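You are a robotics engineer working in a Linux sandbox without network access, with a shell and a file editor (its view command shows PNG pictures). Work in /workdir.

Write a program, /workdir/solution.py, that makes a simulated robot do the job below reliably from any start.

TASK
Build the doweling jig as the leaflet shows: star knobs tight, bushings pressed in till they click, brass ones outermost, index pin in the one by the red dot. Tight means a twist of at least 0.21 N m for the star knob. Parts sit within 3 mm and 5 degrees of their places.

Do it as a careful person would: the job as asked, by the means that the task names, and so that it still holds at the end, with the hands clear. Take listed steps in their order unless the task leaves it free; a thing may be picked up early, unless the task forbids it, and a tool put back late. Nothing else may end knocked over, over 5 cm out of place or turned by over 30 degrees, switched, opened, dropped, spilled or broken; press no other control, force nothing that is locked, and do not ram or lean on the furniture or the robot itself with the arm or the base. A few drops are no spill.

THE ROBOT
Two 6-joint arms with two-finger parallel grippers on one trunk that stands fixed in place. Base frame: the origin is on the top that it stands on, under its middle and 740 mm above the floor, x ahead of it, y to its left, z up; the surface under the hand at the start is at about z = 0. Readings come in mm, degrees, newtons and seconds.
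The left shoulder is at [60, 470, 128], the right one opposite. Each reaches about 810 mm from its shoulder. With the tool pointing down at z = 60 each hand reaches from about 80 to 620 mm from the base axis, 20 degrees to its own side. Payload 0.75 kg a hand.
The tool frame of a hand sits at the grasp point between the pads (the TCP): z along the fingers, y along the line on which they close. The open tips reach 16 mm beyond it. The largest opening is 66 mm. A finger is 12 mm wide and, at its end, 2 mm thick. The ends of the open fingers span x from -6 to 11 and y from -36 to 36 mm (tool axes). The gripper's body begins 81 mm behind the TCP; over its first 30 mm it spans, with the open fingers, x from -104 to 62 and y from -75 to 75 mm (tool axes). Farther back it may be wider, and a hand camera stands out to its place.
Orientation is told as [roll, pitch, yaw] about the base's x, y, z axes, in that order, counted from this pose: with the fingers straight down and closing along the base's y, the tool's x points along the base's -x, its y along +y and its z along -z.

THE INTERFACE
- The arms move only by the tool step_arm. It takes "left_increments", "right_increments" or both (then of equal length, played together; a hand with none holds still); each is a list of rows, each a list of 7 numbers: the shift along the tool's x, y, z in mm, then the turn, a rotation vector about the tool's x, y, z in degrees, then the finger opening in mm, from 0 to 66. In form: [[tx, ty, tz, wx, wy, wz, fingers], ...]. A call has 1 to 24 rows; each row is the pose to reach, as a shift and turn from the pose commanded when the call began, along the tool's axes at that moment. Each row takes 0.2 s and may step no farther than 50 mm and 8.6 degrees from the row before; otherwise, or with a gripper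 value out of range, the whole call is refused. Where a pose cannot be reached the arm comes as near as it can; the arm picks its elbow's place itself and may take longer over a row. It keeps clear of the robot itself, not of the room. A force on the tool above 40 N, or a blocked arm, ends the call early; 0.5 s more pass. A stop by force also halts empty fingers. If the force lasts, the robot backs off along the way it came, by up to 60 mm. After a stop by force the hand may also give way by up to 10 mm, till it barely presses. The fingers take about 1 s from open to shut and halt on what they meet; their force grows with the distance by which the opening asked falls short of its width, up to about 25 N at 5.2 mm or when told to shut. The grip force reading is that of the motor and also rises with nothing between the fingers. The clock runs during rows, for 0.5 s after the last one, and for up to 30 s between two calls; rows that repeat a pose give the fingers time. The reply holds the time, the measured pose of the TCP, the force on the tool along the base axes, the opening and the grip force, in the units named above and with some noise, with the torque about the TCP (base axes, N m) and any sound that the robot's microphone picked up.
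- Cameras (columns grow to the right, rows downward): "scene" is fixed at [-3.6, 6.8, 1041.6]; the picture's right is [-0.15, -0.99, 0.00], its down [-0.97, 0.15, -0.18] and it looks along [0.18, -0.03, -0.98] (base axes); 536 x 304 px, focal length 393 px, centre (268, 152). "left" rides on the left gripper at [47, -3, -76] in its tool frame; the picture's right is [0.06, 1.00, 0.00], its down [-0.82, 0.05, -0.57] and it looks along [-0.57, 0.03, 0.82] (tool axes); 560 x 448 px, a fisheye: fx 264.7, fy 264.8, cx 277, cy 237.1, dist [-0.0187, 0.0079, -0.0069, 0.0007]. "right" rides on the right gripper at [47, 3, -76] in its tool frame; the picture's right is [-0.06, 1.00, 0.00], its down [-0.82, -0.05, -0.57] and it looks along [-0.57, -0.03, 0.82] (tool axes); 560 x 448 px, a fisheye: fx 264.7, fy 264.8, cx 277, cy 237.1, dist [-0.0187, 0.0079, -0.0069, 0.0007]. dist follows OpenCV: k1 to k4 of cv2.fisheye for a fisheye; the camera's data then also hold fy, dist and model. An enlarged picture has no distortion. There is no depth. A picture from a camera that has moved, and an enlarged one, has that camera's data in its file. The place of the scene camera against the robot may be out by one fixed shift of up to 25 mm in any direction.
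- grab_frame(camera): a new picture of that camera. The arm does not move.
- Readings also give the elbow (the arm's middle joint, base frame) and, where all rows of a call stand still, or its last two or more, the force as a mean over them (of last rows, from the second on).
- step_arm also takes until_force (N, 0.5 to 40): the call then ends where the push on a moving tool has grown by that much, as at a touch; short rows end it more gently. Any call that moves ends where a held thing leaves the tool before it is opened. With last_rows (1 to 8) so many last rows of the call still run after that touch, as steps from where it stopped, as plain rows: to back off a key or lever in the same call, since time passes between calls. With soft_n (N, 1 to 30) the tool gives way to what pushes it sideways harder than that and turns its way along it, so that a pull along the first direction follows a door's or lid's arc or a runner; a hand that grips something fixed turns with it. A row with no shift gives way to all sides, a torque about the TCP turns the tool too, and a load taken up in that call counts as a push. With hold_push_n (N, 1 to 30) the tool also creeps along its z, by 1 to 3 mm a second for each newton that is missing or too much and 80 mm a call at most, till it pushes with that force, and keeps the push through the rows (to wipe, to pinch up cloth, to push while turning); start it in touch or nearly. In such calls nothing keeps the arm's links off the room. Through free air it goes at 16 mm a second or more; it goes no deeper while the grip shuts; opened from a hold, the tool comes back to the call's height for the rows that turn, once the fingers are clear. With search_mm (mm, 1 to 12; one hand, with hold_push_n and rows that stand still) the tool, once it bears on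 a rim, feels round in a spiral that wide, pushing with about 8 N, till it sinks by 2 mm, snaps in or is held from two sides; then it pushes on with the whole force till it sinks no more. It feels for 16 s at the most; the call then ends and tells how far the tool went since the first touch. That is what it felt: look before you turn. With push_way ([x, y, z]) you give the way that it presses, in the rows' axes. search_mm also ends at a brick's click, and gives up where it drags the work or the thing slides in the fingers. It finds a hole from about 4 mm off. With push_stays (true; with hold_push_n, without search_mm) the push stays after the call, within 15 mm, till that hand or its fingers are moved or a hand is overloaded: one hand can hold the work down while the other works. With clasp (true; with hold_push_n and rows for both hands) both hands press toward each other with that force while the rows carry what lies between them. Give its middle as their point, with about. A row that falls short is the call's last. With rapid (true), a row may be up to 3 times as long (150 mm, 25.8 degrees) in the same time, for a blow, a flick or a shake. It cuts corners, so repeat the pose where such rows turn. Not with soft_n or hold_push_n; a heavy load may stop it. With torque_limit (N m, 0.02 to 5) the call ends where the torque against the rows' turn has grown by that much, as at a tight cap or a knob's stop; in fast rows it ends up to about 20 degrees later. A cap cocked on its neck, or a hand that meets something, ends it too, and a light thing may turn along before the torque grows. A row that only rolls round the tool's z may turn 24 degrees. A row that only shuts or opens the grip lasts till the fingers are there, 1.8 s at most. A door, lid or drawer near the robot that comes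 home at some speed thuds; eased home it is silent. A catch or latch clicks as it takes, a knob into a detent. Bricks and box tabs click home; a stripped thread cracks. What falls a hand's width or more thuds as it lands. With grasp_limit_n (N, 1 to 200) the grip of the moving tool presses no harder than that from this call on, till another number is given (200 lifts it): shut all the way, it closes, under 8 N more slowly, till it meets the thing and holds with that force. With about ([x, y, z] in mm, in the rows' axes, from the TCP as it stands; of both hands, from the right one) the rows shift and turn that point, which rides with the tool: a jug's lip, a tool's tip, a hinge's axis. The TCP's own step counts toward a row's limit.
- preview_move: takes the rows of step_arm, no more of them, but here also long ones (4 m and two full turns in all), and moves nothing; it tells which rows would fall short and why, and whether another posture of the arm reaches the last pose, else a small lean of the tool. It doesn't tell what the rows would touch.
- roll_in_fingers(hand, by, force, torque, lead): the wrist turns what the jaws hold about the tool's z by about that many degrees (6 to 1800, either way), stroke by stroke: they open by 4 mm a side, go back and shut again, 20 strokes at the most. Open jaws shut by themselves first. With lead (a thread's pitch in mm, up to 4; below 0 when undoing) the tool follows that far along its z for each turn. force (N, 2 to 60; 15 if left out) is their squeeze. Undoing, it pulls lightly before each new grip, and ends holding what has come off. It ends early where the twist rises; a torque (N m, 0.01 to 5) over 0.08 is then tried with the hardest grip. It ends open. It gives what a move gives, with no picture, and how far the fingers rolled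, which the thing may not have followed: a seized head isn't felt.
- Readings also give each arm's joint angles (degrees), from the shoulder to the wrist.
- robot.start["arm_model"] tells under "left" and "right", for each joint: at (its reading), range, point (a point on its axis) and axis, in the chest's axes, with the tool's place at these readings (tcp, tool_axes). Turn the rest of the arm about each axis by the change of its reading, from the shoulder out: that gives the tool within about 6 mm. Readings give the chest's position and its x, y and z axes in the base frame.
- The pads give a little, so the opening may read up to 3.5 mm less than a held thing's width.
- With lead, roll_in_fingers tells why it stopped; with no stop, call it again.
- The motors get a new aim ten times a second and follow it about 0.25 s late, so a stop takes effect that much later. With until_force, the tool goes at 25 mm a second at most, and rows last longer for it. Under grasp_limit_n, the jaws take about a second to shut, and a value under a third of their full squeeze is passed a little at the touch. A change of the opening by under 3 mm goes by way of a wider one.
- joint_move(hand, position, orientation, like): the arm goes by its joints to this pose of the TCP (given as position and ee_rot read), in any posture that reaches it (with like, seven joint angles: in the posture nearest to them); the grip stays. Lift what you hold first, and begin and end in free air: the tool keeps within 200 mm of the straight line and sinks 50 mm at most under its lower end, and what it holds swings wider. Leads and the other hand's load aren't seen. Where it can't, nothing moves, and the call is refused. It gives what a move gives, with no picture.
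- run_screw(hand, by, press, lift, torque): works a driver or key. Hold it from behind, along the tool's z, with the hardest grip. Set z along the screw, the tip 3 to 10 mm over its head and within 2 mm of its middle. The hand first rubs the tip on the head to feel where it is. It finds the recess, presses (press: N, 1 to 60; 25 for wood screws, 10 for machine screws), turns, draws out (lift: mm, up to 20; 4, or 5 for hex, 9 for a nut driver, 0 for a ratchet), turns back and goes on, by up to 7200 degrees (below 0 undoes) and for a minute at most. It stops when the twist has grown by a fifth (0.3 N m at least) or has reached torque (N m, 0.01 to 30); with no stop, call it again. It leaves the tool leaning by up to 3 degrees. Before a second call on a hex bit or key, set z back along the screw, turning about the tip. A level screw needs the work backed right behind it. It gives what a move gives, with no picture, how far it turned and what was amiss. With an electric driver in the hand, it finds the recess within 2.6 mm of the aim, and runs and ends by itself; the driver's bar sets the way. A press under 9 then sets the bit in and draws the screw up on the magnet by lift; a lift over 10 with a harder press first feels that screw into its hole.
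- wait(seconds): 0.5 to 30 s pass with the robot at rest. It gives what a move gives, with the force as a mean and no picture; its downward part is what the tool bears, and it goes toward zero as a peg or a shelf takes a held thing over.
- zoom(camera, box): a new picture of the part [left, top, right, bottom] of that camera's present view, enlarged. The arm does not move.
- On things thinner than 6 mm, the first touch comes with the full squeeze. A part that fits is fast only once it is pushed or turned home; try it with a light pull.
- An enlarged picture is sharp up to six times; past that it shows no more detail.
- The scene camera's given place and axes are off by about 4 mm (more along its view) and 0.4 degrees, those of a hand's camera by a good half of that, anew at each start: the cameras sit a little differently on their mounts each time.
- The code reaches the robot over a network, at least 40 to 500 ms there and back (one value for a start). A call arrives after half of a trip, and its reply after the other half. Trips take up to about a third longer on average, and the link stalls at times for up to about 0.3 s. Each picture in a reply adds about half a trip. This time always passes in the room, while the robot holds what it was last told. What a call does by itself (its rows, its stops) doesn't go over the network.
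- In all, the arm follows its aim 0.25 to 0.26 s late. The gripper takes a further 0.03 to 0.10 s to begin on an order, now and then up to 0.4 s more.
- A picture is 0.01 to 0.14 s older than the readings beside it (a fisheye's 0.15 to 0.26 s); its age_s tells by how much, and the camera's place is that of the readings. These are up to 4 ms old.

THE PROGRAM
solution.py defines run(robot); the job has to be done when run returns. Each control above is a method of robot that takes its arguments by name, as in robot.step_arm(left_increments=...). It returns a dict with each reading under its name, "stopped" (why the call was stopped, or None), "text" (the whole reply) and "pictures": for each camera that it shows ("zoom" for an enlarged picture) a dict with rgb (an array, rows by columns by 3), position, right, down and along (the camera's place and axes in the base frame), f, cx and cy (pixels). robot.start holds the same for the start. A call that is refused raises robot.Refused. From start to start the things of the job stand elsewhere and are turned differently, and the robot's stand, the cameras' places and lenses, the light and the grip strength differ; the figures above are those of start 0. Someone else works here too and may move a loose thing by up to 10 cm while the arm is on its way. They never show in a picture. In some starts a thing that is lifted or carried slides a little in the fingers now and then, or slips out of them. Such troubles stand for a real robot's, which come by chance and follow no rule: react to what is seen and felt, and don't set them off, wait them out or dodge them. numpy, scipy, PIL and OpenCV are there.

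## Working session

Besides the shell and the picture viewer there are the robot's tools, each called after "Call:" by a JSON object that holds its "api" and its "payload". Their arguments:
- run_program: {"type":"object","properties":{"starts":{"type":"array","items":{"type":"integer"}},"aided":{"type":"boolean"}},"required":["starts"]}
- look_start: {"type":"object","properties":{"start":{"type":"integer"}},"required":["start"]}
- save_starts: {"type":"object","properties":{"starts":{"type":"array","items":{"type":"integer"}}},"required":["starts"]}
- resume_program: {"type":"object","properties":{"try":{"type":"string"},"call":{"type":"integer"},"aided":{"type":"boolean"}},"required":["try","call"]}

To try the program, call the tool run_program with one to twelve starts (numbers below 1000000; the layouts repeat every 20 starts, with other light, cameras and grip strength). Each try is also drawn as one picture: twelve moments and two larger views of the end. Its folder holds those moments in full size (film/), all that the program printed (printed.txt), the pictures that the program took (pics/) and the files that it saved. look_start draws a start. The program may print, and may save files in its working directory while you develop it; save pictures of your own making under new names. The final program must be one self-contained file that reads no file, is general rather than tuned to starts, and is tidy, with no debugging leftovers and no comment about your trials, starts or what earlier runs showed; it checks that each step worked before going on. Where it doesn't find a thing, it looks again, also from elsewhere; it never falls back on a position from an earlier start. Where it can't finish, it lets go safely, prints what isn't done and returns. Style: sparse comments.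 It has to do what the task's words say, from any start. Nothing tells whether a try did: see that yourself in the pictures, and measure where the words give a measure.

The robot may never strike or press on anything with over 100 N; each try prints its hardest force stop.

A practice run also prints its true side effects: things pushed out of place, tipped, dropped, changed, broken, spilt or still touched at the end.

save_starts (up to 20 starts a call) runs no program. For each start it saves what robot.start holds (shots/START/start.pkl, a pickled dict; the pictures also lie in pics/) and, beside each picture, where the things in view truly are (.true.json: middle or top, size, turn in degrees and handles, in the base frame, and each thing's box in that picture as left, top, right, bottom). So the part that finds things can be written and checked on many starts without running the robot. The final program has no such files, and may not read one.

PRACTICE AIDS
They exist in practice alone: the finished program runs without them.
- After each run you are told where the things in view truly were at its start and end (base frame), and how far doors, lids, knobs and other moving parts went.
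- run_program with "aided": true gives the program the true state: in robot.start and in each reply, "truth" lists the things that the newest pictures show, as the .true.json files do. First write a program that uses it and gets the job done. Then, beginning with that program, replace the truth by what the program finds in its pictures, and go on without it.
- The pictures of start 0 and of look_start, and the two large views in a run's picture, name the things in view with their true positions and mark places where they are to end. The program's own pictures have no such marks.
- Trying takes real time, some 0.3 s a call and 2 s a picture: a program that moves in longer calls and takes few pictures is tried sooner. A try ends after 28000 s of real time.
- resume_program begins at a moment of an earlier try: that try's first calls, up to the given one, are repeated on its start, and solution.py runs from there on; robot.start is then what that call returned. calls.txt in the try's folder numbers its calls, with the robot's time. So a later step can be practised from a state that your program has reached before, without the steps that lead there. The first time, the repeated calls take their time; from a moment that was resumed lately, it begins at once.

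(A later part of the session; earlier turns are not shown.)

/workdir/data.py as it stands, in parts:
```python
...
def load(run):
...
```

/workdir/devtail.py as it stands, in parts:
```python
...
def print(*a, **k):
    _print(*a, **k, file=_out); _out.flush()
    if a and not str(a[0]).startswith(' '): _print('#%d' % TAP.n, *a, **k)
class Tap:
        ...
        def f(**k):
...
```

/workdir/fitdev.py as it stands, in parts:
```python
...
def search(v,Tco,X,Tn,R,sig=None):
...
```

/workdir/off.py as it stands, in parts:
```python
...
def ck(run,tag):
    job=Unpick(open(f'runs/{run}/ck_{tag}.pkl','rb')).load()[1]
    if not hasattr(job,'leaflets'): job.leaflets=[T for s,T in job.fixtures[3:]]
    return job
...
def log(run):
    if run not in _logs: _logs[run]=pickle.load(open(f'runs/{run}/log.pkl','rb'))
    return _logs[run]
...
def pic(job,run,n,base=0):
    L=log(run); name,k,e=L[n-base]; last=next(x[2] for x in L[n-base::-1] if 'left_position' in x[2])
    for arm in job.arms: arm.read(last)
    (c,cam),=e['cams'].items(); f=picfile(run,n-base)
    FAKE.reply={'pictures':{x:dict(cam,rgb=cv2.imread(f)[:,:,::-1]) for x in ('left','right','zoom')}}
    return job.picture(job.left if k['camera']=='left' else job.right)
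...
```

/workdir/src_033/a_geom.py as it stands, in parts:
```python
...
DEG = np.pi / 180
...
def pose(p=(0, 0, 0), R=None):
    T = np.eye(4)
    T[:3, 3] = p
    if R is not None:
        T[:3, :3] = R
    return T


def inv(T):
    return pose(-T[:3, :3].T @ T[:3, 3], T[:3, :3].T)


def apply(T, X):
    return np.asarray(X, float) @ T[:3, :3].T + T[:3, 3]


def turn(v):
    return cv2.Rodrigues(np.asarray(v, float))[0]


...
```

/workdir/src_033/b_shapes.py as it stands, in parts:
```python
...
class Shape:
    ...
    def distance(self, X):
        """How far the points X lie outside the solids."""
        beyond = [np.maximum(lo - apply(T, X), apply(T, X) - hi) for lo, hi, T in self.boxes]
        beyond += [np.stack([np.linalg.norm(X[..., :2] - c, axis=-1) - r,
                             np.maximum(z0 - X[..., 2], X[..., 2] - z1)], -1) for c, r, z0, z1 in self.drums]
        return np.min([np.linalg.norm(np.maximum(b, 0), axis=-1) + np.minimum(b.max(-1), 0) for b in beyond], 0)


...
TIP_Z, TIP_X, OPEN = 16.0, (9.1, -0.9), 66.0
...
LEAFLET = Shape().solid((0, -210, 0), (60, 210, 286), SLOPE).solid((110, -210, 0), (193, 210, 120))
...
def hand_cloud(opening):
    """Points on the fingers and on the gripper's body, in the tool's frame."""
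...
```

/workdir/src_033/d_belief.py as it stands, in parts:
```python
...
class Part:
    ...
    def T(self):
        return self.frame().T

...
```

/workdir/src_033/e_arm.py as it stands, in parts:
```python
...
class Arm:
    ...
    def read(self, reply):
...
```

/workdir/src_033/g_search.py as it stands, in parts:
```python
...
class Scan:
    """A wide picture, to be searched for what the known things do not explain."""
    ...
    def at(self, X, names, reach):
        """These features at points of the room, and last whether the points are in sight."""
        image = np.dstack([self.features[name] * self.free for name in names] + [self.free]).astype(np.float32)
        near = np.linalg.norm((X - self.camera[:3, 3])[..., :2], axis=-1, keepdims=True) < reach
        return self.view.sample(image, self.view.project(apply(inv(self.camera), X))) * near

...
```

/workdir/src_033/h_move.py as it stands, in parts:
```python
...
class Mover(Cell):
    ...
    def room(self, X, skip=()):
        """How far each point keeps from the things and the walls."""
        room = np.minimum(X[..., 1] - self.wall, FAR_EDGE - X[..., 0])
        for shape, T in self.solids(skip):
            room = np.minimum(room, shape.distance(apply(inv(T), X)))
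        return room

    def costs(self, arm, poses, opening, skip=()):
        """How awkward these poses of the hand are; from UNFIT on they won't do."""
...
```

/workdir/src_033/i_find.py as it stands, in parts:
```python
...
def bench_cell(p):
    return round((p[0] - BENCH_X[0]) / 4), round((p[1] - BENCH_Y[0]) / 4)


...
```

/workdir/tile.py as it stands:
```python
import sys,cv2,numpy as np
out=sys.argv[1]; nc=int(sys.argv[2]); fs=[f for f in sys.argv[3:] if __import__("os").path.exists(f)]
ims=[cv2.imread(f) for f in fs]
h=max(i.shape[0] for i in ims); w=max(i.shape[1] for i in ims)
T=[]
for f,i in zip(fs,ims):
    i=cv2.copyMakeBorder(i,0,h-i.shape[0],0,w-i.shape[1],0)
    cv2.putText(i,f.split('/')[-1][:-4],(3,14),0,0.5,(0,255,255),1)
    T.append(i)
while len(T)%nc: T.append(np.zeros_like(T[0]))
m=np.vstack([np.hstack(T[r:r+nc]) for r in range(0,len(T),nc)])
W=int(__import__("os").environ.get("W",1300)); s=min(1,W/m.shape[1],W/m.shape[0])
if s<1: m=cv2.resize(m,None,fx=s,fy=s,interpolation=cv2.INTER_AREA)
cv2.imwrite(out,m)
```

View /workdir/runs/034_start204/film.png

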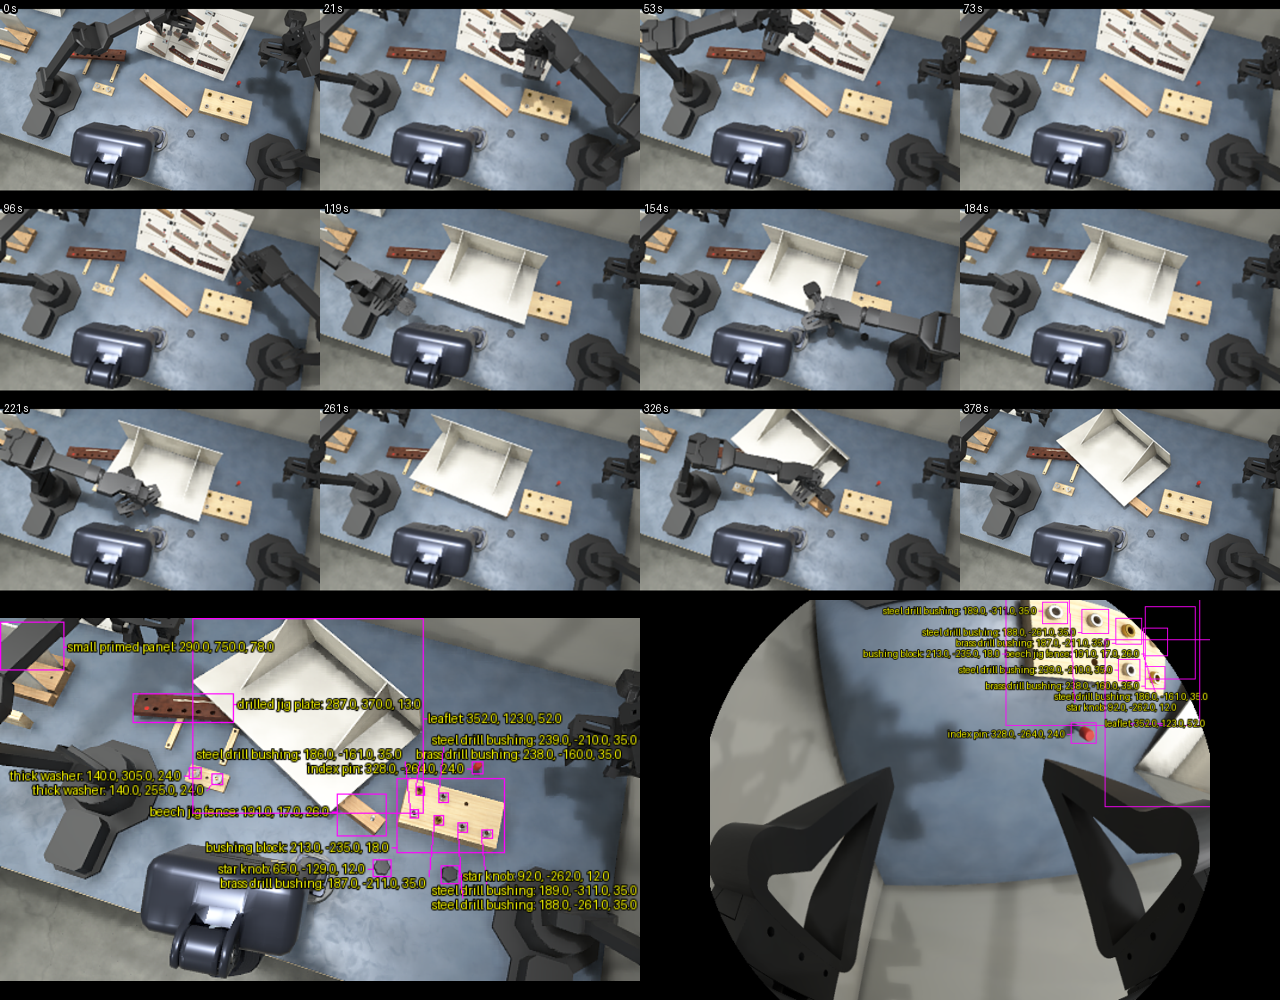

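```bash
cd /workdir && cat src/i_find.py src/g_search.py
```

```text
# ---------------------------------------------------------------- looking round

VANTAGES = [(300, 400, 105), (170, 130, 70), (330, 300, 20), (250, 130, -30), (60, 160, -80), (200, 200, -115)]
# The plate on its rests, on the bench, leaning on a thing or on top of one: height, rolls, spread.
PLATE_LIES = [(21, [0], doubt([50, 50, 4], [6, 2.5, 4])), (PLATE_H, [0], doubt([50, 50, 0.3], [0.3, 0.3, 4])),
              (27, [-30, 30], doubt([50, 50, 5], [8, 4, 4])), (45, [0], doubt([50, 50, 9], [10, 7, 4]))]
BENCH_X, BENCH_Y = np.arange(-100, 640, 4.0), np.arange(-620, 620, 4.0)


def bench_cell(p):
    return round((p[0] - BENCH_X[0]) / 4), round((p[1] - BENCH_Y[0]) / 4)


class Finder(Mover):
    """Finds the parts, and learns from them how the hands truly stand."""

    def __init__(self, robot):
        super().__init__(robot)
        self.block, self.fence, self.plate, self.stand, self.pin = map(self.add, (BLOCK, FENCE, PLATE, STAND, PIN))
        self.washers, self.knobs = [self.add(WASHER) for _ in range(2)], [self.add(KNOB) for _ in range(2)]
        self.steel = [self.add(BUSHING, "steel bushing") for _ in STEEL_X]
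        self.brass = [self.add(BUSHING, "brass bushing") for _ in BRASS_X]
        self.clutter = np.zeros((len(BENCH_X), len(BENCH_Y)), bool)

    @property
    def jig(self):
        """The part that shows where the jig is."""
        return self.plate if self.plate.known and self.plate.parent is self.fence else self.fence

    def vantage(self, arm, x, y, roll):
        side = np.sign(arm.shoulder[1])
        p = [x, side * y, 290]
        self.travel(arm, arm.eased(facing(p, arm.bearing(p) + side * roll)), None if arm.held else OPEN)
        return self.picture(arm)

    def survey(self):
        slabs, scans = (self.block, self.fence, self.plate), []
        for arm in (self.right, self.left):
            for vantage in VANTAGES:
                view = self.vantage(arm, *vantage)
                if vantage is VANTAGES[0]:
                    self.find_fingers(view)
                for part in slabs:
                    if part.known:
                        self.match(view, part, least=0.85, noise=ROUGH)
                scans.append(Scan(self, view))
                for part in slabs:
                    if not part.known:
                        self.spot_slab(scans[-1], part, 0.9, ROUGH)
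        for scan, part in product(scans[::-1], slabs):
            if part.known:
                self.match(scan.view, part, least=0.85, noise=FAIR)
        self.map_bench(scans)
        for part in slabs:
            self.locate(part)
        self.clutter |= self.footprint(PLATE, self.plate.T)
        self.find_washers(scans)
        self.find_bushings()
        self.find_loose(scans, [part for part in (*self.knobs, self.pin) if not part.known], [])

    def map_bench(self, scans):
        """Notes the leaflets, the wall and the wooden rests."""
        for scan in scans:
            scan.refresh()
        self.leaflets = [T for score, T in hunt_leaflets(scans) if score > 0.8]
        for scan in scans:
            scan.refresh()
        ys = np.arange(-520, -900, -6.0)
        total = pooled(scans[:len(VANTAGES)], grid(np.arange(200, 520, 8.0), ys, 0), "wood", 600).sum(0)
        tone = total[:, 0] / (total[:, 1] + 1e-3)
        self.wall = min(self.wall, ys[np.argmax(tone > tone[0] / 2)] + 20)
        wood, seen = np.moveaxis(pooled(scans, grid(BENCH_X, BENCH_Y, 8), "wood", 330), 2, 0)
        self.clutter = ndimage.binary_opening((seen > 0.9) & (wood > np.median(wood[seen > 0.9]) + 0.5), np.ones((2, 2)))

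    @staticmethod
    def footprint(kind, T):
        return kind.shape.distance(apply(inv(T), grid(BENCH_X, BENCH_Y, T[2, 3] - 3))) < 2

    def spot_slab(self, scan, part, least, noise=EXACT):
        """Looks for the block, the stand, the fence or the plate in one wide picture."""
        face = self.jig if part is self.fence else part
        kind, on_part = face.kind, np.eye(4) if face is part else face.local
        lies = [(kind.height if face is part else FENCE_H + PLATE_H, [0], doubt([50, 50, 0.2], [0.1, 0.1, 4]))]
        if part is self.plate:
            lies = PLATE_LIES[:1 if part.last is None else None]
        lx, ly, _ = 2 * kind.shape.boxes[0][1]
        found = []
        for top, rolls, spread in lies:
            for score, T in hunt_slabs([scan], "brown" if kind is PLATE else "wood", lx, ly, top):
                if part.last is not None and abs(yaw_of(inv(part.last) @ T)) > 90:
                    T = T @ flat(0, 0, 0, 180)
                for deg, roll in product(range(0, kind.period, 180), rolls * bool(score > 1.0)):
                    guess = raised(T, top) @ pose(R=yawed(deg) @ turn([roll * DEG, 0, 0]))
                    found.append((self.trial(scan.view, kind, guess, spread, 8), guess, spread))
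        fit, guess, spread = max((entry for entry in found if entry[0]), key=lambda entry: entry[0].merit, default=[None] * 3)
        if fit and fit.bears_out(least - 0.1 * (face is not part)):
            part.put(None, guess @ inv(on_part), spread)
            self.take_in(scan.view, face, fit, noise)
            scan.refresh()
        elif fit and fit.bears_out(0.65):
            part.last = scan.camera @ fit.T

    def face_plate(self, view):
        """Only its holes tell which way round the plate lies."""
        straight, turned = (self.trial(view, PLATE, self.plate.frame() @ flat(0, 0, 0, deg), doubt(2, 1), skip=[self.plate])
                            for deg in (0, 180))
        if straight and turned and turned.quality > straight.quality + 0.08:
            self.plate.turn(180)

    def adopt(self, view, part, parent, guesses, spread, least):
        """Takes the part to be at the best of these poses on its parent, if the picture bears that out.
        A small part that was lost may lie in many ways, so it has to pass a second, closer look."""
        best = 0
        for T in guesses:
            axes = adjoint(pose(R=T[:3, :3].T))
            own = axes @ spread @ axes.T
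            fit = self.trial(view, part.kind, parent.frame() @ T if parent else Frame(T), own)
            if fit and fit.bears_out(least) and fit.count > 25 and fit.breadth > 4 and fit.merit > best:
                if self.may_be(view, part, view.arm.camera(view.q).T @ fit.T):
                    best, found = fit.merit, (T, own, fit)
        if best:
            part.put(parent, *found[:2])
            self.take_in(view, part, found[2])
        if best and part.last is not None and not part.kind.big:
            self.overlook(view.arm, part.cloud(), part.T[2, 3] + 55)
            part.known = bool(self.match(self.close_up(view.arm, part), part, least=part.kind.plain - 0.08))
        return part.known

    def may_be(self, view, part, T):
        """A part's outline counts only where no other small part is known, and the pin's only where it is red."""
        others = [other for other in self.parts if other.placed and other is not part and not other.kind.big]
        if not part.kind.big and any(np.linalg.norm((other.T - T)[:3, 3]) < 9 for other in others):
            return False
        return part.kind is not PIN or np.median(self.tint(view, T @ pose(PIN.mark), [2])[1]) > 0.1

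    def tint(self, view, T, radii):
        """Yellowness and redness on rings round a part's top."""
        X = [r * yawed(deg)[0] for r in radii for deg in range(0, 360, 15)]
        uv = view.project(apply(inv(view.arm.camera(view.q).T) @ T, X))
        return view.sample(np.dstack(view.colours()[1:]), uv[None])[0].T

    def find_washers(self, scans):
        for _, T in hunt_slabs(scans, "wood", 90, 40, STAND.height):
            guess = raised(T, STAND.height)
            arm, X = self.nearest_arm(T[:3, 3]), apply(guess, 1.3 * STAND.shape.cloud())
            self.overlook(arm, X, 150)
            view = self.picture(arm, X)
            if self.adopt(view, self.stand, None, [guess], doubt([8, 8, 0.3], [0.1, 0.1, 5]), 0.6):
                for washer, x in zip(self.washers, PEGS_X):
                    self.adopt(view, washer, self.stand, [pose([x, 0, PEG_H])], doubt([1, 1, 0.5], 1), 0.5)
                return

    def find_bushings(self):
        """Sorts the bushings in the block by colour. Glare bleaches brass, so it may take several views."""
        arm, bushings = self.nearest_arm(self.block.T[:3, 3]), self.steel + self.brass
        seats, play = [pose([x, y, HEAD_H]) for x, y in POCKETS], doubt([0.5, 0.5, 0.3], 1)
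        quality, top, whole = np.zeros((3, len(seats)))
        for shift in (0, -60, 60):
            self.overlook(arm, self.block.cloud() + shift * self.block.T[:3, 0], 190)
            self.sight(arm, self.block)
            view = self.picture(arm, self.block.cloud())
            self.match(view, self.block)
            for k, seat in enumerate(seats):
                head = pose([*seat[:2, 3], PIN_STANDS - 0.7])
                if np.median(self.tint(view, self.block.T @ head, [3])[1]) > 0.15:
                    if not self.pin.known:
                        self.adopt(view, self.pin, self.block, [head], doubt([0.7, 0.7, 1], 1.5), 0.4)
                    continue
                fit = self.trial(view, BUSHING, self.block.frame() @ seat, play, skip=bushings)
                if fit and fit.count > 25 and fit.quality > 0.4:
                    quality[k] = max(quality[k], fit.quality)
                    top[k] = max(top[k], np.median(self.tint(view, self.block.T @ seat, [6.3])[0]))
                    whole[k] = max(whole[k], np.percentile(self.tint(view, self.block.T @ seat, [3, 4.5, 6, 7.5])[0], 80))
            filled = sorted(np.argsort(-quality)[:len(bushings)], key=lambda k: top[k] + whole[k])
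            print("   pockets", quality.round(2).tolist(), top.round(2).tolist(), whole.round(2).tolist())
            if quality[filled].min() > 0.55 and np.diff((top + whole)[filled])[len(self.steel) - 1] > 0.2:
                break
        for part, k in zip(bushings, filled):
            if quality[k]:
                part.put(self.block, seats[k], play)

    def find_loose(self, scans, parts, tried):
        """Looks closely at the likeliest specks in these scans, but for those already tried, till the parts are found."""
        def merit(speck):
            near = any(part.last is not None and apart(part.last, pose(speck[1])) < 125 for part in parts)
            return speck[0] + 0.15 * near - 0.2 * wooden[bench_cell(speck[1])]
        for scan in scans:
            scan.refresh()
        enough, wooden = len(tried) + 4 + len(parts), ndimage.binary_dilation(self.clutter, iterations=5)
        specks = [speck for scan in scans for speck in scan.specks() if -50 < speck[1][0] < 560 and abs(speck[1][1]) < 560]
        for _, p, hue, eye in sorted(specks, key=merit, reverse=True):
            wanted = [part for part in parts if not part.known and (part.kind is PIN) == (hue == "red")]
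            if not wanted or len(tried) >= enough:
                continue
            part, kind, arm, guesses = wanted[0], wanted[0].kind, self.nearest_arm(p), []
            for T in kind.standing() + kind.lying() * (part.last is not None):
                mark = apply(T, kind.mark)
                guesses.append(pose(eye + (p - eye) * (mark - eye)[2] / (p - eye)[2] - mark) @ T)
            p = apply(guesses[-1], kind.mark)
            if self.room(p) < 3 or any(np.linalg.norm((p - other)[:2]) < 18 for other in tried):
                continue
            if hue != "yellow" or (part in self.brass and not wooden[bench_cell(p)]):
                tried.append(p)
                self.overlook(arm, ball(p, 30), 150)
                view = self.picture(arm, np.vstack([ball(apply(T, kind.mark), 42) for T in guesses]))
                self.adopt(view, part, None, guesses, doubt([9, 9, 0.5], [2.5, 2.5, 8]), 0.55 if part.last is None else kind.plain)

    def find_near(self, part):
        """Looks for a part that stuck, perhaps askew, near where it was last."""
        kind, arm, X = part.kind, self.nearest_arm(part.last[:3, 3]), apply(part.last, part.shape.cloud())
        self.overlook(arm, X, part.last[2, 3] + 110)
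        view = self.picture(arm, np.vstack([ball(p, 20) for p in X]))
        guesses = [raised(part.last, -mm) for mm in (0, 15, 30) if part.last[2, 3] - mm > kind.height - 3]
        if not kind.big:
            foot = pose([0, 0, -kind.height])
            guesses += [raised(part.last, 5) @ foot @ pose(R=turn(20 * DEG * yawed(deg)[0])) @ inv(foot) for deg in range(0, 360, 60)]
        spread = doubt([3, 3, 6], [5, 4, 2] if kind.big else [8, 8, 8])
        self.adopt(view, part, None, guesses, spread, max(kind.plain, 0.6 + 0.18 * kind.big))

    def find_atop(self, part):
        """Looks for a small part that fell on the jig, the block or the stand."""
        kind = part.kind
        poses = sum(map(kind.standing, kind.stows), kind.standing())
        bases = [base for base in (self.jig, self.block, self.stand) if base.placed]
        for base in sorted(bases, key=lambda base: apart(base.T, part.last)):
            arm, (lx, ly, _) = self.nearest_arm(base.T[:3, 3]), base.shape.boxes[0][1]
            for x in np.linspace(-lx, lx, 2 * round(lx / 35) + 1)[1::2]:
                X = ball(apply(base.T, [x, 0, 10]), 60)
                self.overlook(arm, X, base.T[2, 3] + 130)
                self.sight(arm, base)
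                spots = product((x - 17, x + 17), np.linspace(-ly, ly, 2 * round(ly / 17) + 1)[1::2], [0])
                guesses = [pose(spot) @ T for spot in spots for T in poses]
                if self.adopt(self.picture(arm, X), part, base, guesses, doubt([10, 10, 0.5], [1, 1, 8]), max(kind.plain, 0.7)):
                    return part.hand_to(None, EXACT)

    def find(self, part):
        """Looks for a lost part where it was last, then from all round."""
        p = np.array([250.0, 0, 0]) if part.last is None else part.last[:3, 3]
        arms, tried = sorted(self.arms, key=lambda arm: arm is not self.nearest_arm(p)), []
        if part.last is not None and part.kind.entry and p[2] < 100:
            self.find_near(part)
        for arm, vantage in [(arms[0], None), *product(arms, VANTAGES)]:
            if part.known:
                return
            if vantage:
                view = self.vantage(arm, *vantage)
            else:
                self.overlook(arm, ball(p * [1, 1, 0], 120), 250)
                view = self.picture(arm)
            if part.kind.big:
                on_top = part is self.plate or (part is self.fence and self.jig is self.plate)
                self.spot_slab(Scan(self, view, self.parts * on_top), part, 0.82 if vantage else 0.72)
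            else:
                self.find_loose([Scan(self, view)], [part], tried)
                if not (vantage or part.known or part.last is None):
                    self.find_atop(part)
        if not part.known:
            raise Trouble(f"the {part.name} is nowhere to be seen")

    def locate(self, part):
        if not part.placed:
            self.find(part.root if part.known else part)

    def close_up(self, arm, part):
        return self.picture(arm, None if part.kind.big else np.vstack([ball(p, 9) for p in part.cloud()]))

    def sight(self, arm, part):
        """Makes sure that a part is where it is thought to be, and measures it."""
        view = self.close_up(arm, part)
        if not self.match(view, part, NUDGED):
            (part.root if part.kind.big else part).lose()
            raise Trouble(f"the {part.name} is not where it was")
        return view


# ---------------------------------------------------------------- finding things

def ring(lx, ly, z, step):
    return Shape().box(lx, ly, z, z).edges(UP, step)[0][::2]


def grid(xs, ys, z):
    return np.stack(np.meshgrid(xs, ys, [z], indexing="ij"), -1)[:, :, 0]


def peaks(score, size, least, count):
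    found = np.argwhere((score == ndimage.maximum_filter(score, size)) & (score > least))
    return sorted(map(tuple, found), key=lambda index: -score[index])[:count]


class Scan:
    """A wide picture, to be searched for what the known things do not explain."""

    def __init__(self, cell, view, skip=()):
        self.cell, self.view, self.skip = cell, view, skip
        self.refresh()
        bright, yellow, red = view.colours()
        light = bright / np.median(bright[self.free > 0])
        paper = np.clip((light - 1) / 0.25, -1, 1) + np.clip(yellow / 0.03 + 1, -1, 1)
        features = {"shade": 0.5 * np.log(bright + 10), "yellow": 3 * yellow, "red": 3 * red, "paper": paper / 2,
                    "wood": np.clip(yellow / 0.06, -1, 1), "brown": np.clip(red / 0.08, -1, 1)}
        self.features = {name: image.astype(np.float16) for name, image in features.items()}

    def refresh(self):
        view = self.view
        self.camera = view.arm.camera(view.q).T
        uv = grid(np.arange(1, view.w, 4), np.arange(1, view.h, 4), 0)[..., :2].reshape(-1, 2)
        rays = view.rays(uv)
        sink = np.maximum(-rays @ self.camera[2, :3], 0.15)
        free = view.shows(uv, 6) & ~self.cell.screen(view, self.skip, -4)(rays * (self.camera[2, 3] / sink)[:, None])
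        free = cv2.erode(free.reshape(-1, len(range(1, view.h, 4))).T.astype(np.float32), np.ones((2, 2)))
        self.free = cv2.resize(free, (view.w, view.h), interpolation=cv2.INTER_NEAREST)

    def at(self, X, names, reach):
        """These features at points of the room, and last whether the points are in sight."""
        image = np.dstack([self.features[name] * self.free for name in names] + [self.free]).astype(np.float32)
        near = np.linalg.norm((X - self.camera[:3, 3])[..., :2], axis=-1, keepdims=True) < reach
        return self.view.sample(image, self.view.project(apply(inv(self.camera), X))) * near

    def specks(self, z=6.0):
        """Small things on the table: how plainly each shows, where it is, its hue and where it was seen from."""
        xs, ys = (c + np.arange(-420, 421, 2.0) for c in self.camera[:2, 3])
        image, score = self.at(grid(xs, ys, z), ["shade", "yellow", "red"], 410), 0
        for r in (3.5, 5.5, 8.0):
            inner, outer = cv2.GaussianBlur(image, (0, 0), 0.45 * r), cv2.GaussianBlur(image, (0, 0), 1.2)
            around = np.stack([np.roll(outer, np.rint((1.3 * r + 3) * np.array([np.cos(a), np.sin(a)])).astype(int),
                                       (0, 1)) for a in np.arange(12) * np.pi / 6])
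            seen = around[..., 3] > 0.97
            contrast = np.sort(np.where(seen, np.linalg.norm((around - inner)[..., :3], axis=-1), 9), 0)[2]
            bare = np.where(seen, around[..., 1], 0).sum(0) < 0.03 * seen.sum(0)
            score = np.maximum(score, contrast * (inner[..., 3] > 0.97) * (seen.sum(0) > 7) * bare)
        found = []
        for i, j in peaks(score, 17, 0.15, 8):
            hue = "red" if image[i, j, 2] > 0.45 else "yellow" if image[i, j, 1] > 0.2 else "grey"
            found.append((score[i, j], np.array([xs[i], ys[j], z]), hue, self.camera[:3, 3]))
        return found


def pooled(scans, X, name, reach):
    """A feature's mean over all scans that show the points, and whether any does."""
    total = sum(scan.at(X, [name], reach) for scan in scans)
    return total / np.maximum(total[..., 1:], 1)


def hunt(scans, name, inside, outside, yaws, reach=520.0, span=((-60, 620), (-600, 600)), step=4.0):
    """The places, best first, where a feature is high at the inside points and low at the outside ones."""
    pad = int(np.linalg.norm(outside[:, :2], axis=1).max() / step) + 2
    xs, ys = (np.arange(lo - pad * step, hi + pad * step, step) for lo, hi in span)
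    layers = {z: pooled(scans, grid(xs, ys, z), name, reach) for z in {*inside[:, 2], *outside[:, 2]}}
    n, m, scores = len(xs) - 2 * pad, len(ys) - 2 * pad, []
    for yaw in yaws:
        score = 0
        for sign, points in ((1, inside), (-1, outside)):
            cells = np.rint(points @ yawed(yaw).T / step).astype(int) + pad
            total = sum(layers[z][i:i + n, j:j + m] for z, (i, j, _) in zip(points[:, 2], cells)) / len(points)
            score = score + np.where(total[..., 1] > 0.65, sign * total[..., 0] / (0.3 + 0.7 * total[..., 1]), -9)
        scores.append(score)
    scores = np.array(scores)
    return [(scores[:, i, j].max(), flat(xs[i + pad], ys[j + pad], 0, yaws[scores[:, i, j].argmax()]))
            for i, j in peaks(scores.max(0), int(pad * 0.7) * 2 + 1, 0.6, 3)]


def hunt_slabs(scans, name, lx, ly, top):
    inside = np.vstack([ring(lx - 10, ly - 10, z, lx / 8) for z in (0.2 * top, 0.8 * top)])
    outside = ring(lx + 12 + top, ly + 12 + top, top / 2, lx / 16)
    return hunt(scans, name, inside, outside, np.arange(0, 180, 4))


def hunt_leaflets(scans):
    sides = [(0, y, z) for z in (10, 70, 140) for y in (-1, 1)]
    inside = apply(SLOPE, [(0, y, z) for z in (6, 70, 140) for y in np.linspace(-203, 203, 9)])
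    outside = np.vstack([[(-8, y, 0) for y in np.linspace(-200, 200, 14)],
                         *(apply(SLOPE, np.multiply(sides, [1, y, 1])) for y in (219, 235))])
    return hunt(scans, "paper", inside.round(), outside.round(), np.arange(-30, 31, 2), 700, ((280, 640), (-400, 900)))
```

```bash
cd /workdir && cat off.py; grep -n "found" runs/034_start204/detail.txt | cut -c1-900; python - <<'E'
from off import *
L=pickle.load(open('runs/034_start204/log.pkl','rb'))
for i,(n,k,e) in enumerate(L[36:56],37):
    if 'left_position' in e: print(i,n,list(k)[:1],e['t'],e['left_position'],e['left_ee_rot'],e['right_position'],e['right_ee_rot'],e['right_elbow'], e['text'].partition('heard:')[2][:60])
    else: print(i,n,k)
E
```

```text
"""offline: load a checkpoint and pictures of a run"""
import pickle,sys,glob,os
_src=''.join(open(f).read() for f in sorted(glob.glob('/workdir/src/[a-z]_*.py')))
exec(_src)
np.set_printoptions(suppress=True,linewidth=200,precision=2)
class Fake:
    Refused=ValueError
    def grab_frame(s,camera): return s.reply
    def zoom(s,camera,box): return s.reply
FAKE=Fake()
class Unpick(pickle.Unpickler):
    def persistent_load(s,p): return FAKE if p=='robot' else globals()[p[6:]] if p[:5]=='class' else globals()[p[6:]].shape
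def ck(run,tag):
    job=Unpick(open(f'runs/{run}/ck_{tag}.pkl','rb')).load()[1]
    if not hasattr(job,'leaflets'): job.leaflets=[T for s,T in job.fixtures[3:]]
    return job
_logs={}
def log(run):
    if run not in _logs: _logs[run]=pickle.load(open(f'runs/{run}/log.pkl','rb'))
    return _logs[run]
def picfile(run,n):
    fs=sorted((f for f in glob.glob(f'runs/{run}/pics/*.png') if not f.split('/')[-1].startswith('000_')),key=lambda f:int(f.split('/')[-1].split('_')[0]))
    total=sum(bool(x[2].get('cams')) for x in log(run)); fs=fs[len(fs)-total:] if len(fs)>total else fs
    return fs[sum(bool(x[2].get('cams')) for x in log(run)[:n])]
def pic(job,run,n,base=0):
    L=log(run); name,k,e=L[n-base]; last=next(x[2] for x in L[n-base::-1] if 'left_position' in x[2])
    for arm in job.arms: arm.read(last)
    (c,cam),=e['cams'].items(); f=picfile(run,n-base)
    FAKE.reply={'pictures':{x:dict(cam,rgb=cv2.imread(f)[:,:,::-1]) for x in ('left','right','zoom')}}
    return job.picture(job.left if k['camera']=='left' else job.right)
def overlay(v,fits,k=1):
    im=cv2.resize(v.rgb,None,fx=k,fy=k,interpolation=cv2.INTER_CUBIC)[:,:,::-1].copy()
    for f in fits:
        if f is None or not f.count: continue
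        for u,m in zip(v.project(apply(f.T,f.X)),f.met):
            cv2.circle(im,tuple(int(x) for x in np.round(((u+.5)*k-.5)*16)),14,(0,255,0) if m>.5 else (0,0,255),-1,cv2.LINE_AA,4)
    return im
def sheet(ims,nc,out='view/a.png',maxw=1300):
    h=max(i.shape[0] for i in ims); w=max(i.shape[1] for i in ims)
    ims=[cv2.copyMakeBorder(i,0,h-i.shape[0],0,w-i.shape[1],0) for i in ims]
    while len(ims)%nc: ims.append(ims[0]*0)
    m=np.vstack([np.hstack(ims[i:i+nc]) for i in range(0,len(ims),nc)]); s=min(1,maxw/m.shape[1],maxw/m.shape[0])
    cv2.imwrite(out,cv2.resize(m,None,fx=s,fy=s,interpolation=cv2.INTER_AREA))
def info(f): return 'none' if f is None else 'q%.2f n%d s%.0f b%.1f'%(f.quality,f.count,f.surprise,f.breadth)
110:  found [('bushing', [220, -234, 36]), ('fence', [196, 18, 30]), ('plate', [292, 371, 20]), ('washer ', [145, 281, 10]), ('index p', [334, -262, 47]), ('washer', [145, 255, 26]), ('washer', [145, 306, 26]), ('star kn', [69, -128, 24]), ('star knob', None), ('steel b', [194, -259, 45]), ('steel b', [194, -309, 45]), ('steel b', [193, -159, 45]), ('steel b', [245, -208, 45]), ('brass b', [193, -209, 45]), ('brass b', [245, -158, 45])] wall -572.0 leaflets [(array([360.,   8.]), -6), (array([428., 812.]), 0)]
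37 grab_frame {'camera': 'right'}
38 zoom {'camera': 'right', 'box': [215, 0, 461, 245]}
39 step_arm ['right_increments'] 87.7 [306.9, 406.9, 215.9] [-2.1, -2.8, 1.2] [330.9, -250.8, 151.2] [4.5, 0.1, 74.6] [114.1, -429.1, 426.0] 
40 zoom {'camera': 'right', 'box': [212, 39, 354, 181]}
41 step_arm ['right_increments'] 91.1 [307.0, 406.9, 216.0] [-2.1, -2.8, 1.2] [90.0, -116.0, 151.6] [-0.1, 4.2, 35.4] [69.2, -395.9, 424.9] 
42 zoom {'camera': 'right', 'box': [226, 54, 334, 163]}
43 step_arm ['right_increments'] 96.0 [307.1, 407.0, 216.1] [-2.1, -2.8, 1.2] [283.8, -257.4, 151.8] [-2.4, 3.9, -41.7] [81.9, -449.9, 432.1] 
44 step_arm ['right_increments'] 99.9 [307.2, 407.0, 216.1] [-2.1, -2.8, 1.2] [424.2, -271.0, 151.1] [-4.8, 0.3, -111.2] [176.1, -411.0, 405.0] 
45 zoom {'camera': 'right', 'box': [348, 28, 467, 147]}
46 step_arm ['right_increments'] 103.3 [307.2, 407.0, 216.1] [-2.1, -2.8, 1.3] [491.2, -258.2, 151.6] [-3.2, 3.9, -67.5] [234.0, -391.0, 367.2] 
47 zoom {'camera': 'right', 'box': [278, 83, 388, 194]}
48 step_arm ['right_increments'] 110.0 [307.3, 407.1, 216.1] [-2.1, -2.8, 1.3] [127.0, -226.2, 151.2] [2.8, 3.3, 66.6] [52.0, -493.9, 433.1] 
49 zoom {'camera': 'right', 'box': [218, 46, 343, 171]}
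50 step_arm ['right_increments'] 114.4 [307.3, 407.1, 216.1] [-2.1, -2.8, 1.3] [302.6, -411.1, 216.0] [3.0, 3.9, -5.6] [20.9, -477.1, 431.1] 
51 step_arm ['left_increments'] 119.1 [5.9, 299.1, 147.4] [-0.7, -2.4, -104.7] [303.3, -411.2, 216.6] [3.0, 3.8, -5.6] [20.9, -477.1, 431.1] 
52 zoom {'camera': 'left', 'box': [215, 41, 343, 169]}
53 step_arm ['left_increments'] 124.6 [304.1, 404.5, 214.4] [-2.2, -2.6, 1.1] [303.7, -411.1, 217.0] [3.1, 3.8, -5.6] [20.9, -477.1, 431.1] 
54 step_arm ['right_increments'] 126.8 [304.4, 404.5, 214.8] [-2.2, -2.6, 1.1] [186.5, -429.2, 152.5] [1.1, 4.5, -31.0] [-93.1, -502.2, 390.9] 
55 zoom {'camera': 'right', 'box': [222, 46, 341, 164]}
56 step_arm ['right_increments'] 129.9 [305.0, 404.7, 215.3] [-2.2, -2.7, 1.1] [302.5, -410.5, 216.2] [3.0, 4.1, -5.6] [21.1, -477.0, 431.1] 
```

```bash
cd /workdir && ls runs/034_start204/ | tr '\n' ' ' | cut -c1-600; python - <<'E'
from off import *
run='034_start204'
job=ck(run,55) if os.path.exists(f'runs/{run}/ck_55.pkl') else ck(run,54)
L=log(run)
arm=job.right
Ts=[]
for n in (42,43,45,47):
    arm.read(L[n][2]); Ts.append(arm.T)
    X=apply(arm.T,hand_cloud(OPEN)); d=LEAFLET.distance(apply(inv(job.leaflets[0]),X)); print(n+1,arm.T[:3,3],'room to leaflet %.0f'%d.min(),hand_cloud(OPEN)[d.argmin()],'cost',job.costs(arm,[arm.T],OPEN))
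for n in (43,45,47):
    arm.read(L[n-1][2] if 'left_position' in L[n-1][2] else L[n-2][2]); T0=arm.T
    rows=np.array(L[n][1]['right_increments'])
    print(n+1,[ (round(LEAFLET.distance(apply(inv(job.leaflets[0])@T0@pose(r[:3],turn(r[3:6]*DEG)),hand_cloud(OPEN))).min())) for r in rows])
    print([ (T0@pose(r[:3]))[:3,3].round().astype(int).tolist() for r in rows[::3]])
E
```

```text
calls.txt ck_0.pkl ck_102_r.pkl ck_134_r.pkl ck_143_r.pkl ck_148_r.pkl ck_153_r.pkl ck_158_r.pkl ck_54.pkl ck_77_r.pkl detail.txt film film.png fit0003.jpg fit0005.jpg fit0007.jpg fit0009.jpg fit0011.jpg fit0013.jpg fit0017.jpg fit0019.jpg fit0021.jpg fit0023.jpg fit0025.jpg fit0027.jpg fit0029.jpg fit0033.jpg fit0034.jpg fit0036.jpg fit0037.jpg fit0039.jpg fit0041.jpg fit0044.jpg fit0046.jpg fit0048.jpg fit0051.jpg fit0054.jpg fit0060.jpg fit0062.jpg fit0064.jpg fit0066.jpg fit0069.jpg fit0073.jpg fit0084.jpg fit0087.jpg fit0090.jpg fit0093.jpg fit0097.jpg fit0099.jpg fit0108.jpg fit0111.jpg 
43 [ 291.06 -250.17  149.93] room to leaflet 38 [-80.29  75.   -81.  ] cost [1.56]
44 [ 430.9  -264.91  149.67] room to leaflet -7 [ 62.   0. -81.] cost [143.4]
46 [ 497.52 -251.45  150.27] room to leaflet -17 [ 62.   0. -81.] cost [167.84]
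48 [ 132.51 -213.93  149.37] room to leaflet 188 [-104.  -75.  -81.] cost [0.09]
44 [46, 47, 54, 61, 64, 66, 65, 64, 60, 27, -9, -14, -17, -14, -14, -14]
[[287, -253, 151], [291, -250, 150], [291, -250, 150], [326, -250, 152], [421, -249, 159], [433, -249, 160]]
46 [-9, -12, -17, -18, -20, -21, -22, -21, -21, -21, -21]
[[434, -264, 150], [459, -257, 151], [487, -249, 153], [497, -247, 153]]
48 [-15, -18, -19, -25, -21, -15, -13, -16, -24, -4, 16, 36, 51, 64, 73, 79, 92, 109, 129, 152, 169, 177, 177, 177]
[[486, -250, 160], [437, -250, 154], [383, -250, 148], [328, -251, 143], [273, -252, 138], [219, -254, 133], [165, -256, 129], [129, -258, 126]]
```

```bash
cd /workdir && W=1280 python tile.py view/a.png 4 runs/034_start204/fit00{41,44,46,48,51,54,05,09,11,13,60,62}.jpg
```

```text
(no output)
```

View /workdir/view/a.png

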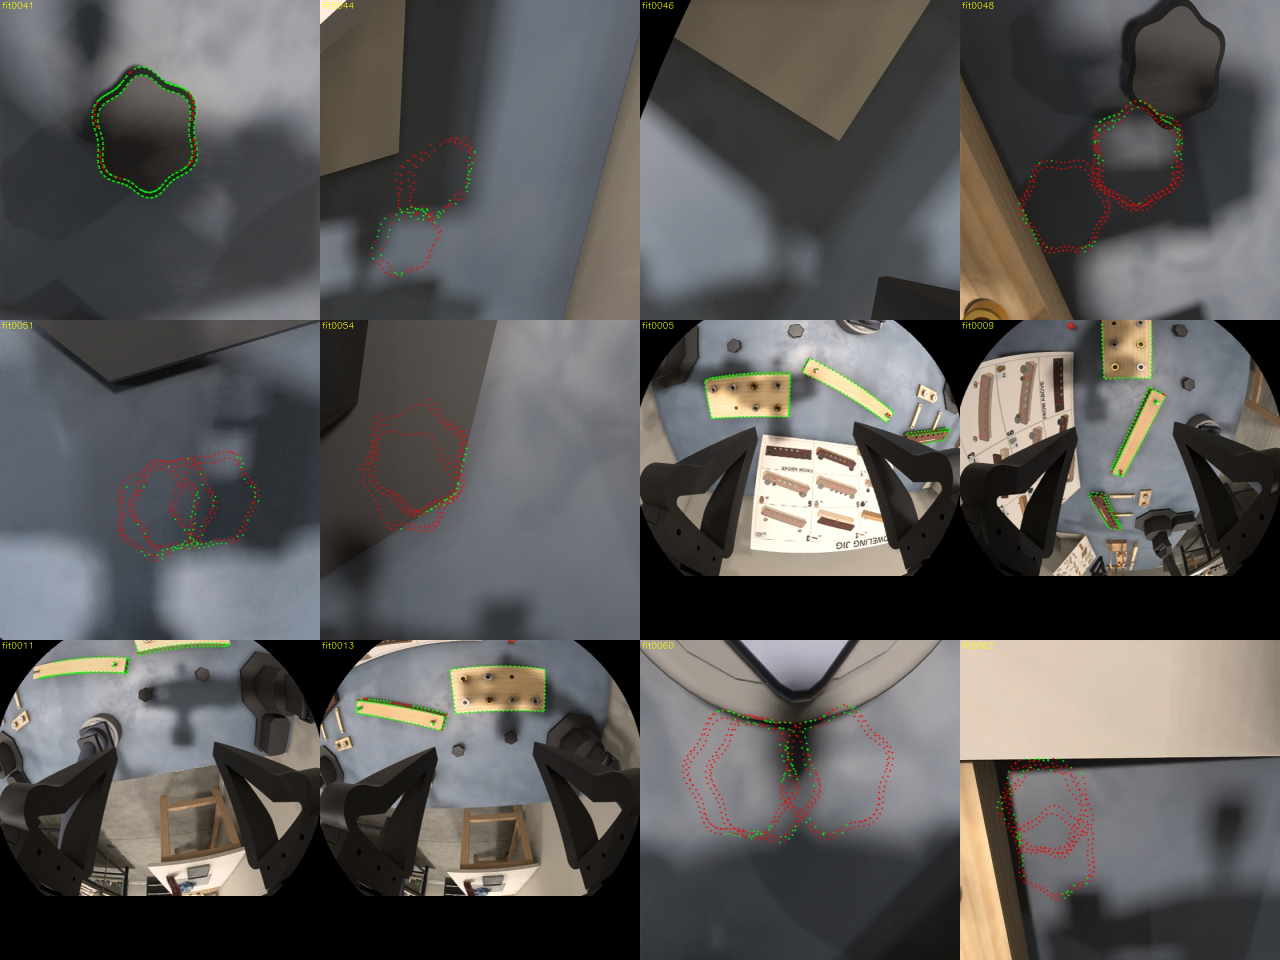

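```bash
cd /workdir && nproc && ls runs | tail -60 | tr '\n' ' ' && cat > sp1.py <<'E'
from off import *
import re
from multiprocessing import Pool
def work(run):
  try:
    txt=open(f'runs/{run}/detail.txt').read()
    n=int(re.search(r'== step 1 \S+ call (\d+)',txt).group(1))
    job=ck(run,n); L=log(run)
    true={'knob':[k.T[:3,3] for k in job.knobs if k.known],'pin':[job.pin.T[:3,3]] if job.pin.known and job.pin.parent is None else []}
    if run=='034_start204': true['knob'].append(np.array([97,-261,24.]))
    for p in job.knobs+([job.pin] if job.pin.parent is None else []): p.known=False
    idx=[i for i,x in enumerate(L[:n]) if x[0]=='grab_frame'][:12]
    scans=[Scan(job,pic(job,run,i)) for i in idx]
    wooden=ndimage.binary_dilation(job.clutter,iterations=5)
    specks=[(s[0],s[1],s[2],s[3],k,wooden[bench_cell(s[1])],float(job.room(s[1]))) for k,sc in enumerate(scans) for s in sc.specks() if -50<s[1][0]<560 and abs(s[1][1])<560]
    seen=[[float(sc.at(s[1][None,None],['shade'],410)[0,0,1]) for sc in scans] for s in specks]
    return run,true,specks,seen
  except Exception as e: return run,repr(e),None,None
runs=sorted(os.path.basename(r) for r in glob.glob('runs/03[0-4]_*')+glob.glob('runs/02[7-9]_*'))
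with Pool(6) as P: R=P.map(work,runs,1)
print([(r[0],r[1][:60]) for r in R if r[2] is None]); pickle.dump([r for r in R if r[2] is not None],open('sp.pkl','wb'))
E
time OMP_NUM_THREADS=1 python sp1.py
```

```text
2
024_start164 024_start165 024_start173 024_start178 025_start161 025_start162 025_start163 025_start165 025_start173 025_start178 026_start162 026_start163 026_start165 026_start173 027_start161 027_start162 027_start163 027_start165 027_start173 028_start162 028_start163 028_start165 029_start163 029_start165 029_start166 029_start167 029_start168 030_start163 030_start180 030_start181 030_start183 030_start185 030_start186 030_start187 030_start188 031_start187 032_start163 032_start167 032_start180 032_start183 032_start185 032_start186 032_start187 032_start188 033_start189 033_start190 033_start191 033_start192 033_start194 033_start195 033_start196 033_start197 034_start198 034_start199 034_start200 034_start201 034_start202 034_start203 034_start204 034_start205 [('027_start161', 'AttributeError("\'NoneType\' object has no attribute \'group\'")'), ('027_start162', 'AttributeError("\'NoneType\' object has no attribute \'group\'")'), ('027_start163', 'AttributeError("\'NoneType\' object has no attribute \'group\'")'), ('027_start165', 'AttributeError("\'NoneType\' object has no attribute \'group\'")'), ('027_start173', 'AttributeError("\'NoneType\' object has no attribute \'group\'")'), ('028_start162', 'AttributeError("\'NoneType\' object has no attribute \'group\'")'), ('028_start163', 'AttributeError("\'NoneType\' object has no attribute \'group\'")'), ('028_start165', 'AttributeError("\'NoneType\' object has no attribute \'group\'")'), ('030_start180', 'AttributeError("\'NoneType\' object has no attribute \'group\'")'), ('031_start187', 'AttributeError("\'NoneType\'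 object has no attribute \'group\'")')]
real	1m52.188s
user	3m19.142s
sys	0m19.679s
```

```bash
cd /workdir && cat > sp2.py <<'E'
import pickle,numpy as np
R=pickle.load(open('sp.pkl','rb'))
def rank(specks,merits,true,hue):
    tried=[];out=[];left=list(true)
    for k in np.argsort(-np.array(merits)):
        s=specks[k]
        if (s[2]=='red')!=(hue=='red') or s[2]=='yellow' or s[6]<3: continue
        p=s[1]; eye=s[3]; z=18 if hue!='red' else 38
        p=eye+(p-eye)*(z-eye[2])/(p-eye)[2]
        if any(np.linalg.norm((p-o)[:2])<18 for o in tried) or any(np.linalg.norm((p-t)[:2])<20 for t in true if not any(t is l for l in left)): continue
        tried.append(p)
        for t in left:
            if np.linalg.norm((p-t)[:2])<22: out.append(len(tried)); left=[l for l in left if l is not t]; break
        if not left: break
    return out+[99]*len(left)
def old(specks,seen): return [s[0]-0.2*s[5] for s in specks]
def cons(specks,seen,r=20,w=1):
    P=np.array([s[1][:2] for s in specks]); S=np.array([s[0] for s in specks]); H=np.array([s[2] for s in specks])
    near=(np.linalg.norm(P[:,None]-P[None],axis=2)<r)&(H[:,None]==H[None])
    return (near*S).sum(1)**w*S**(1-w)-0.2*np.array([s[5] for s in specks])
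def cons2(specks,seen,r=20):
    P=np.array([s[1][:2] for s in specks]); S=np.array([s[0] for s in specks]); H=np.array([s[2] for s in specks])
    near=(np.linalg.norm(P[:,None]-P[None],axis=2)<r)&(H[:,None]==H[None])
    return (near*S).sum(1)+0.3*S-0.2*near.sum(1)*np.array([s[5] for s in specks])
for run,true,specks,seen in R:
    print(run[:12],len(specks),' | '.join(str(rank(specks,f(specks,seen),true['knob'],'grey'))+str(rank(specks,f(specks,seen),true['pin'],'red')) for f in (old,cons,cons2)))
run,true,specks,seen=[r for r in R if '204' in r[0]][0]
for s in sorted(specks,key=lambda s:-s[0])[:30]: print('%.2f'%s[0],s[1].round(),s[2],s[4],s[5],round(s[6]))
E
python sp2.py
```

```text
029_start163 43 [3, 7][1] | [1, 2][1] | [1, 2][1]
029_start165 48 [1, 3][1] | [1, 2][1] | [1, 2][1]
029_start166 56 [1, 2][1] | [3, 4][1] | [1, 2][1]
029_start167 69 [1, 3][1] | [1, 3][1] | [2, 3][1]
029_start168 45 [1, 2][] | [1, 6][] | [1, 2][]
030_start163 40 [4][1] | [1][1] | [1][1]
030_start181 55 [1][] | [2][] | [4][]
030_start183 40 [1, 3][1] | [1, 2][1] | [1, 2][1]
030_start185 34 [1, 2][1] | [1, 2][1] | [1, 2][1]
030_start186 69 [][1] | [][1] | [][1]
030_start187 43 [1, 2][1] | [1, 3][1] | [1, 2][1]
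030_start188 63 [1, 5][] | [1, 4][] | [1, 2][]
032_start163 41 [4][1] | [1][1] | [1][1]
032_start167 69 [1, 3][1] | [1, 2][1] | [1, 2][1]
032_start180 46 [1, 3][1] | [1, 2][1] | [1, 2][1]
032_start183 38 [1, 2][1] | [1, 2][1] | [1, 2][1]
032_start185 36 [1, 2][1] | [1, 2][1] | [1, 2][1]
032_start186 67 [5][1] | [1][1] | [1][1]
032_start187 42 [1, 2][1] | [1, 3][1] | [1, 2][1]
032_start188 69 [1, 4][] | [1, 4][] | [1, 2][]
033_start189 40 [3, 8][] | [1, 2][] | [1, 2][]
033_start190 31 [2, 3][1] | [1, 2][1] | [1, 2][1]
033_start191 52 [2][1] | [1][1] | [1][1]
033_start192 36 [][1] | [][1] | [][1]
033_start194 62 [5][1] | [1][1] | [1][1]
033_start195 47 [1, 2][1] | [1, 3][1] | [1, 2][1]
033_start196 45 [1, 2][] | [1, 2][] | [1, 2][]
033_start197 42 [2, 4][1] | [1, 2][1] | [1, 2][1]
034_start198 35 [1, 3][1] | [1, 2][1] | [1, 2][1]
034_start199 33 [1, 4][1] | [1, 2][1] | [1, 3][1]
034_start200 42 [1, 2][1] | [1, 2][1] | [1, 2][1]
034_start201 34 [1, 3][] | [1, 2][] | [1, 2][]
034_start202 49 [1, 2][1] | [1, 2][1] | [1, 2][1]
034_start203 39 [4, 6][1] | [1, 2][1] | [1, 2][1]
034_start204 52 [1, 11][1] | [1, 4][1] | [1, 3][1]
034_start205 73 [1, 99][1] | [1, 99][1] | [1, 99][1]
1.06 [ 339. -260.    6.] red 2 True 58
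0.51 [  75. -121.    6.] grey 7 True 61
0.45 [256. 261.   6.] yellow 11 True 32
0.43 [  82. -125.    6.] grey 11 True 57
0.42 [228. 393.   6.] yellow 11 True 29
0.40 [199. 261.   6.] yellow 7 True 34
0.39 [198. 263.   6.] yellow 11 True 33
0.39 [196. 391.   6.] yellow 11 True 37
0.38 [  97. -259.    6.] grey 3 True 73
0.37 [  70. -135.    6.] grey 4 True 72
0.37 [  73. -129.    6.] grey 10 True 67
0.35 [259. 263.   6.] grey 7 True 28
0.35 [  82. -131.    6.] grey 9 True 60
0.32 [243. 383.   6.] yellow 7 True 17
0.31 [226. 387.   6.] grey 6 True 32
0.31 [262. 253.   6.] grey 9 True 27
0.31 [225. 391.   6.] grey 7 True 31
0.31 [ 102. -264.    6.] grey 5 True 68
0.30 [201. 389.   6.] grey 7 True 43
0.30 [  71. -129.    6.] grey 3 True 68
0.30 [238. 394.   6.] grey 8 True 20
0.30 [196. 387.   6.] grey 6 True 39
0.29 [194. 256.   6.] yellow 1 True 29
0.29 [228. 254.   6.] grey 1 True 59
0.29 [ 547. -234.    6.] grey 2 False 21
0.29 [216. 390.   6.] grey 8 True 40
0.29 [ 555. -252.    6.] grey 0 False 40
0.28 [  70. -132.    6.] grey 5 True 71
0.27 [  98. -264.    6.] grey 1 True 72
0.27 [ 345. -259.    6.] grey 3 True 57
```

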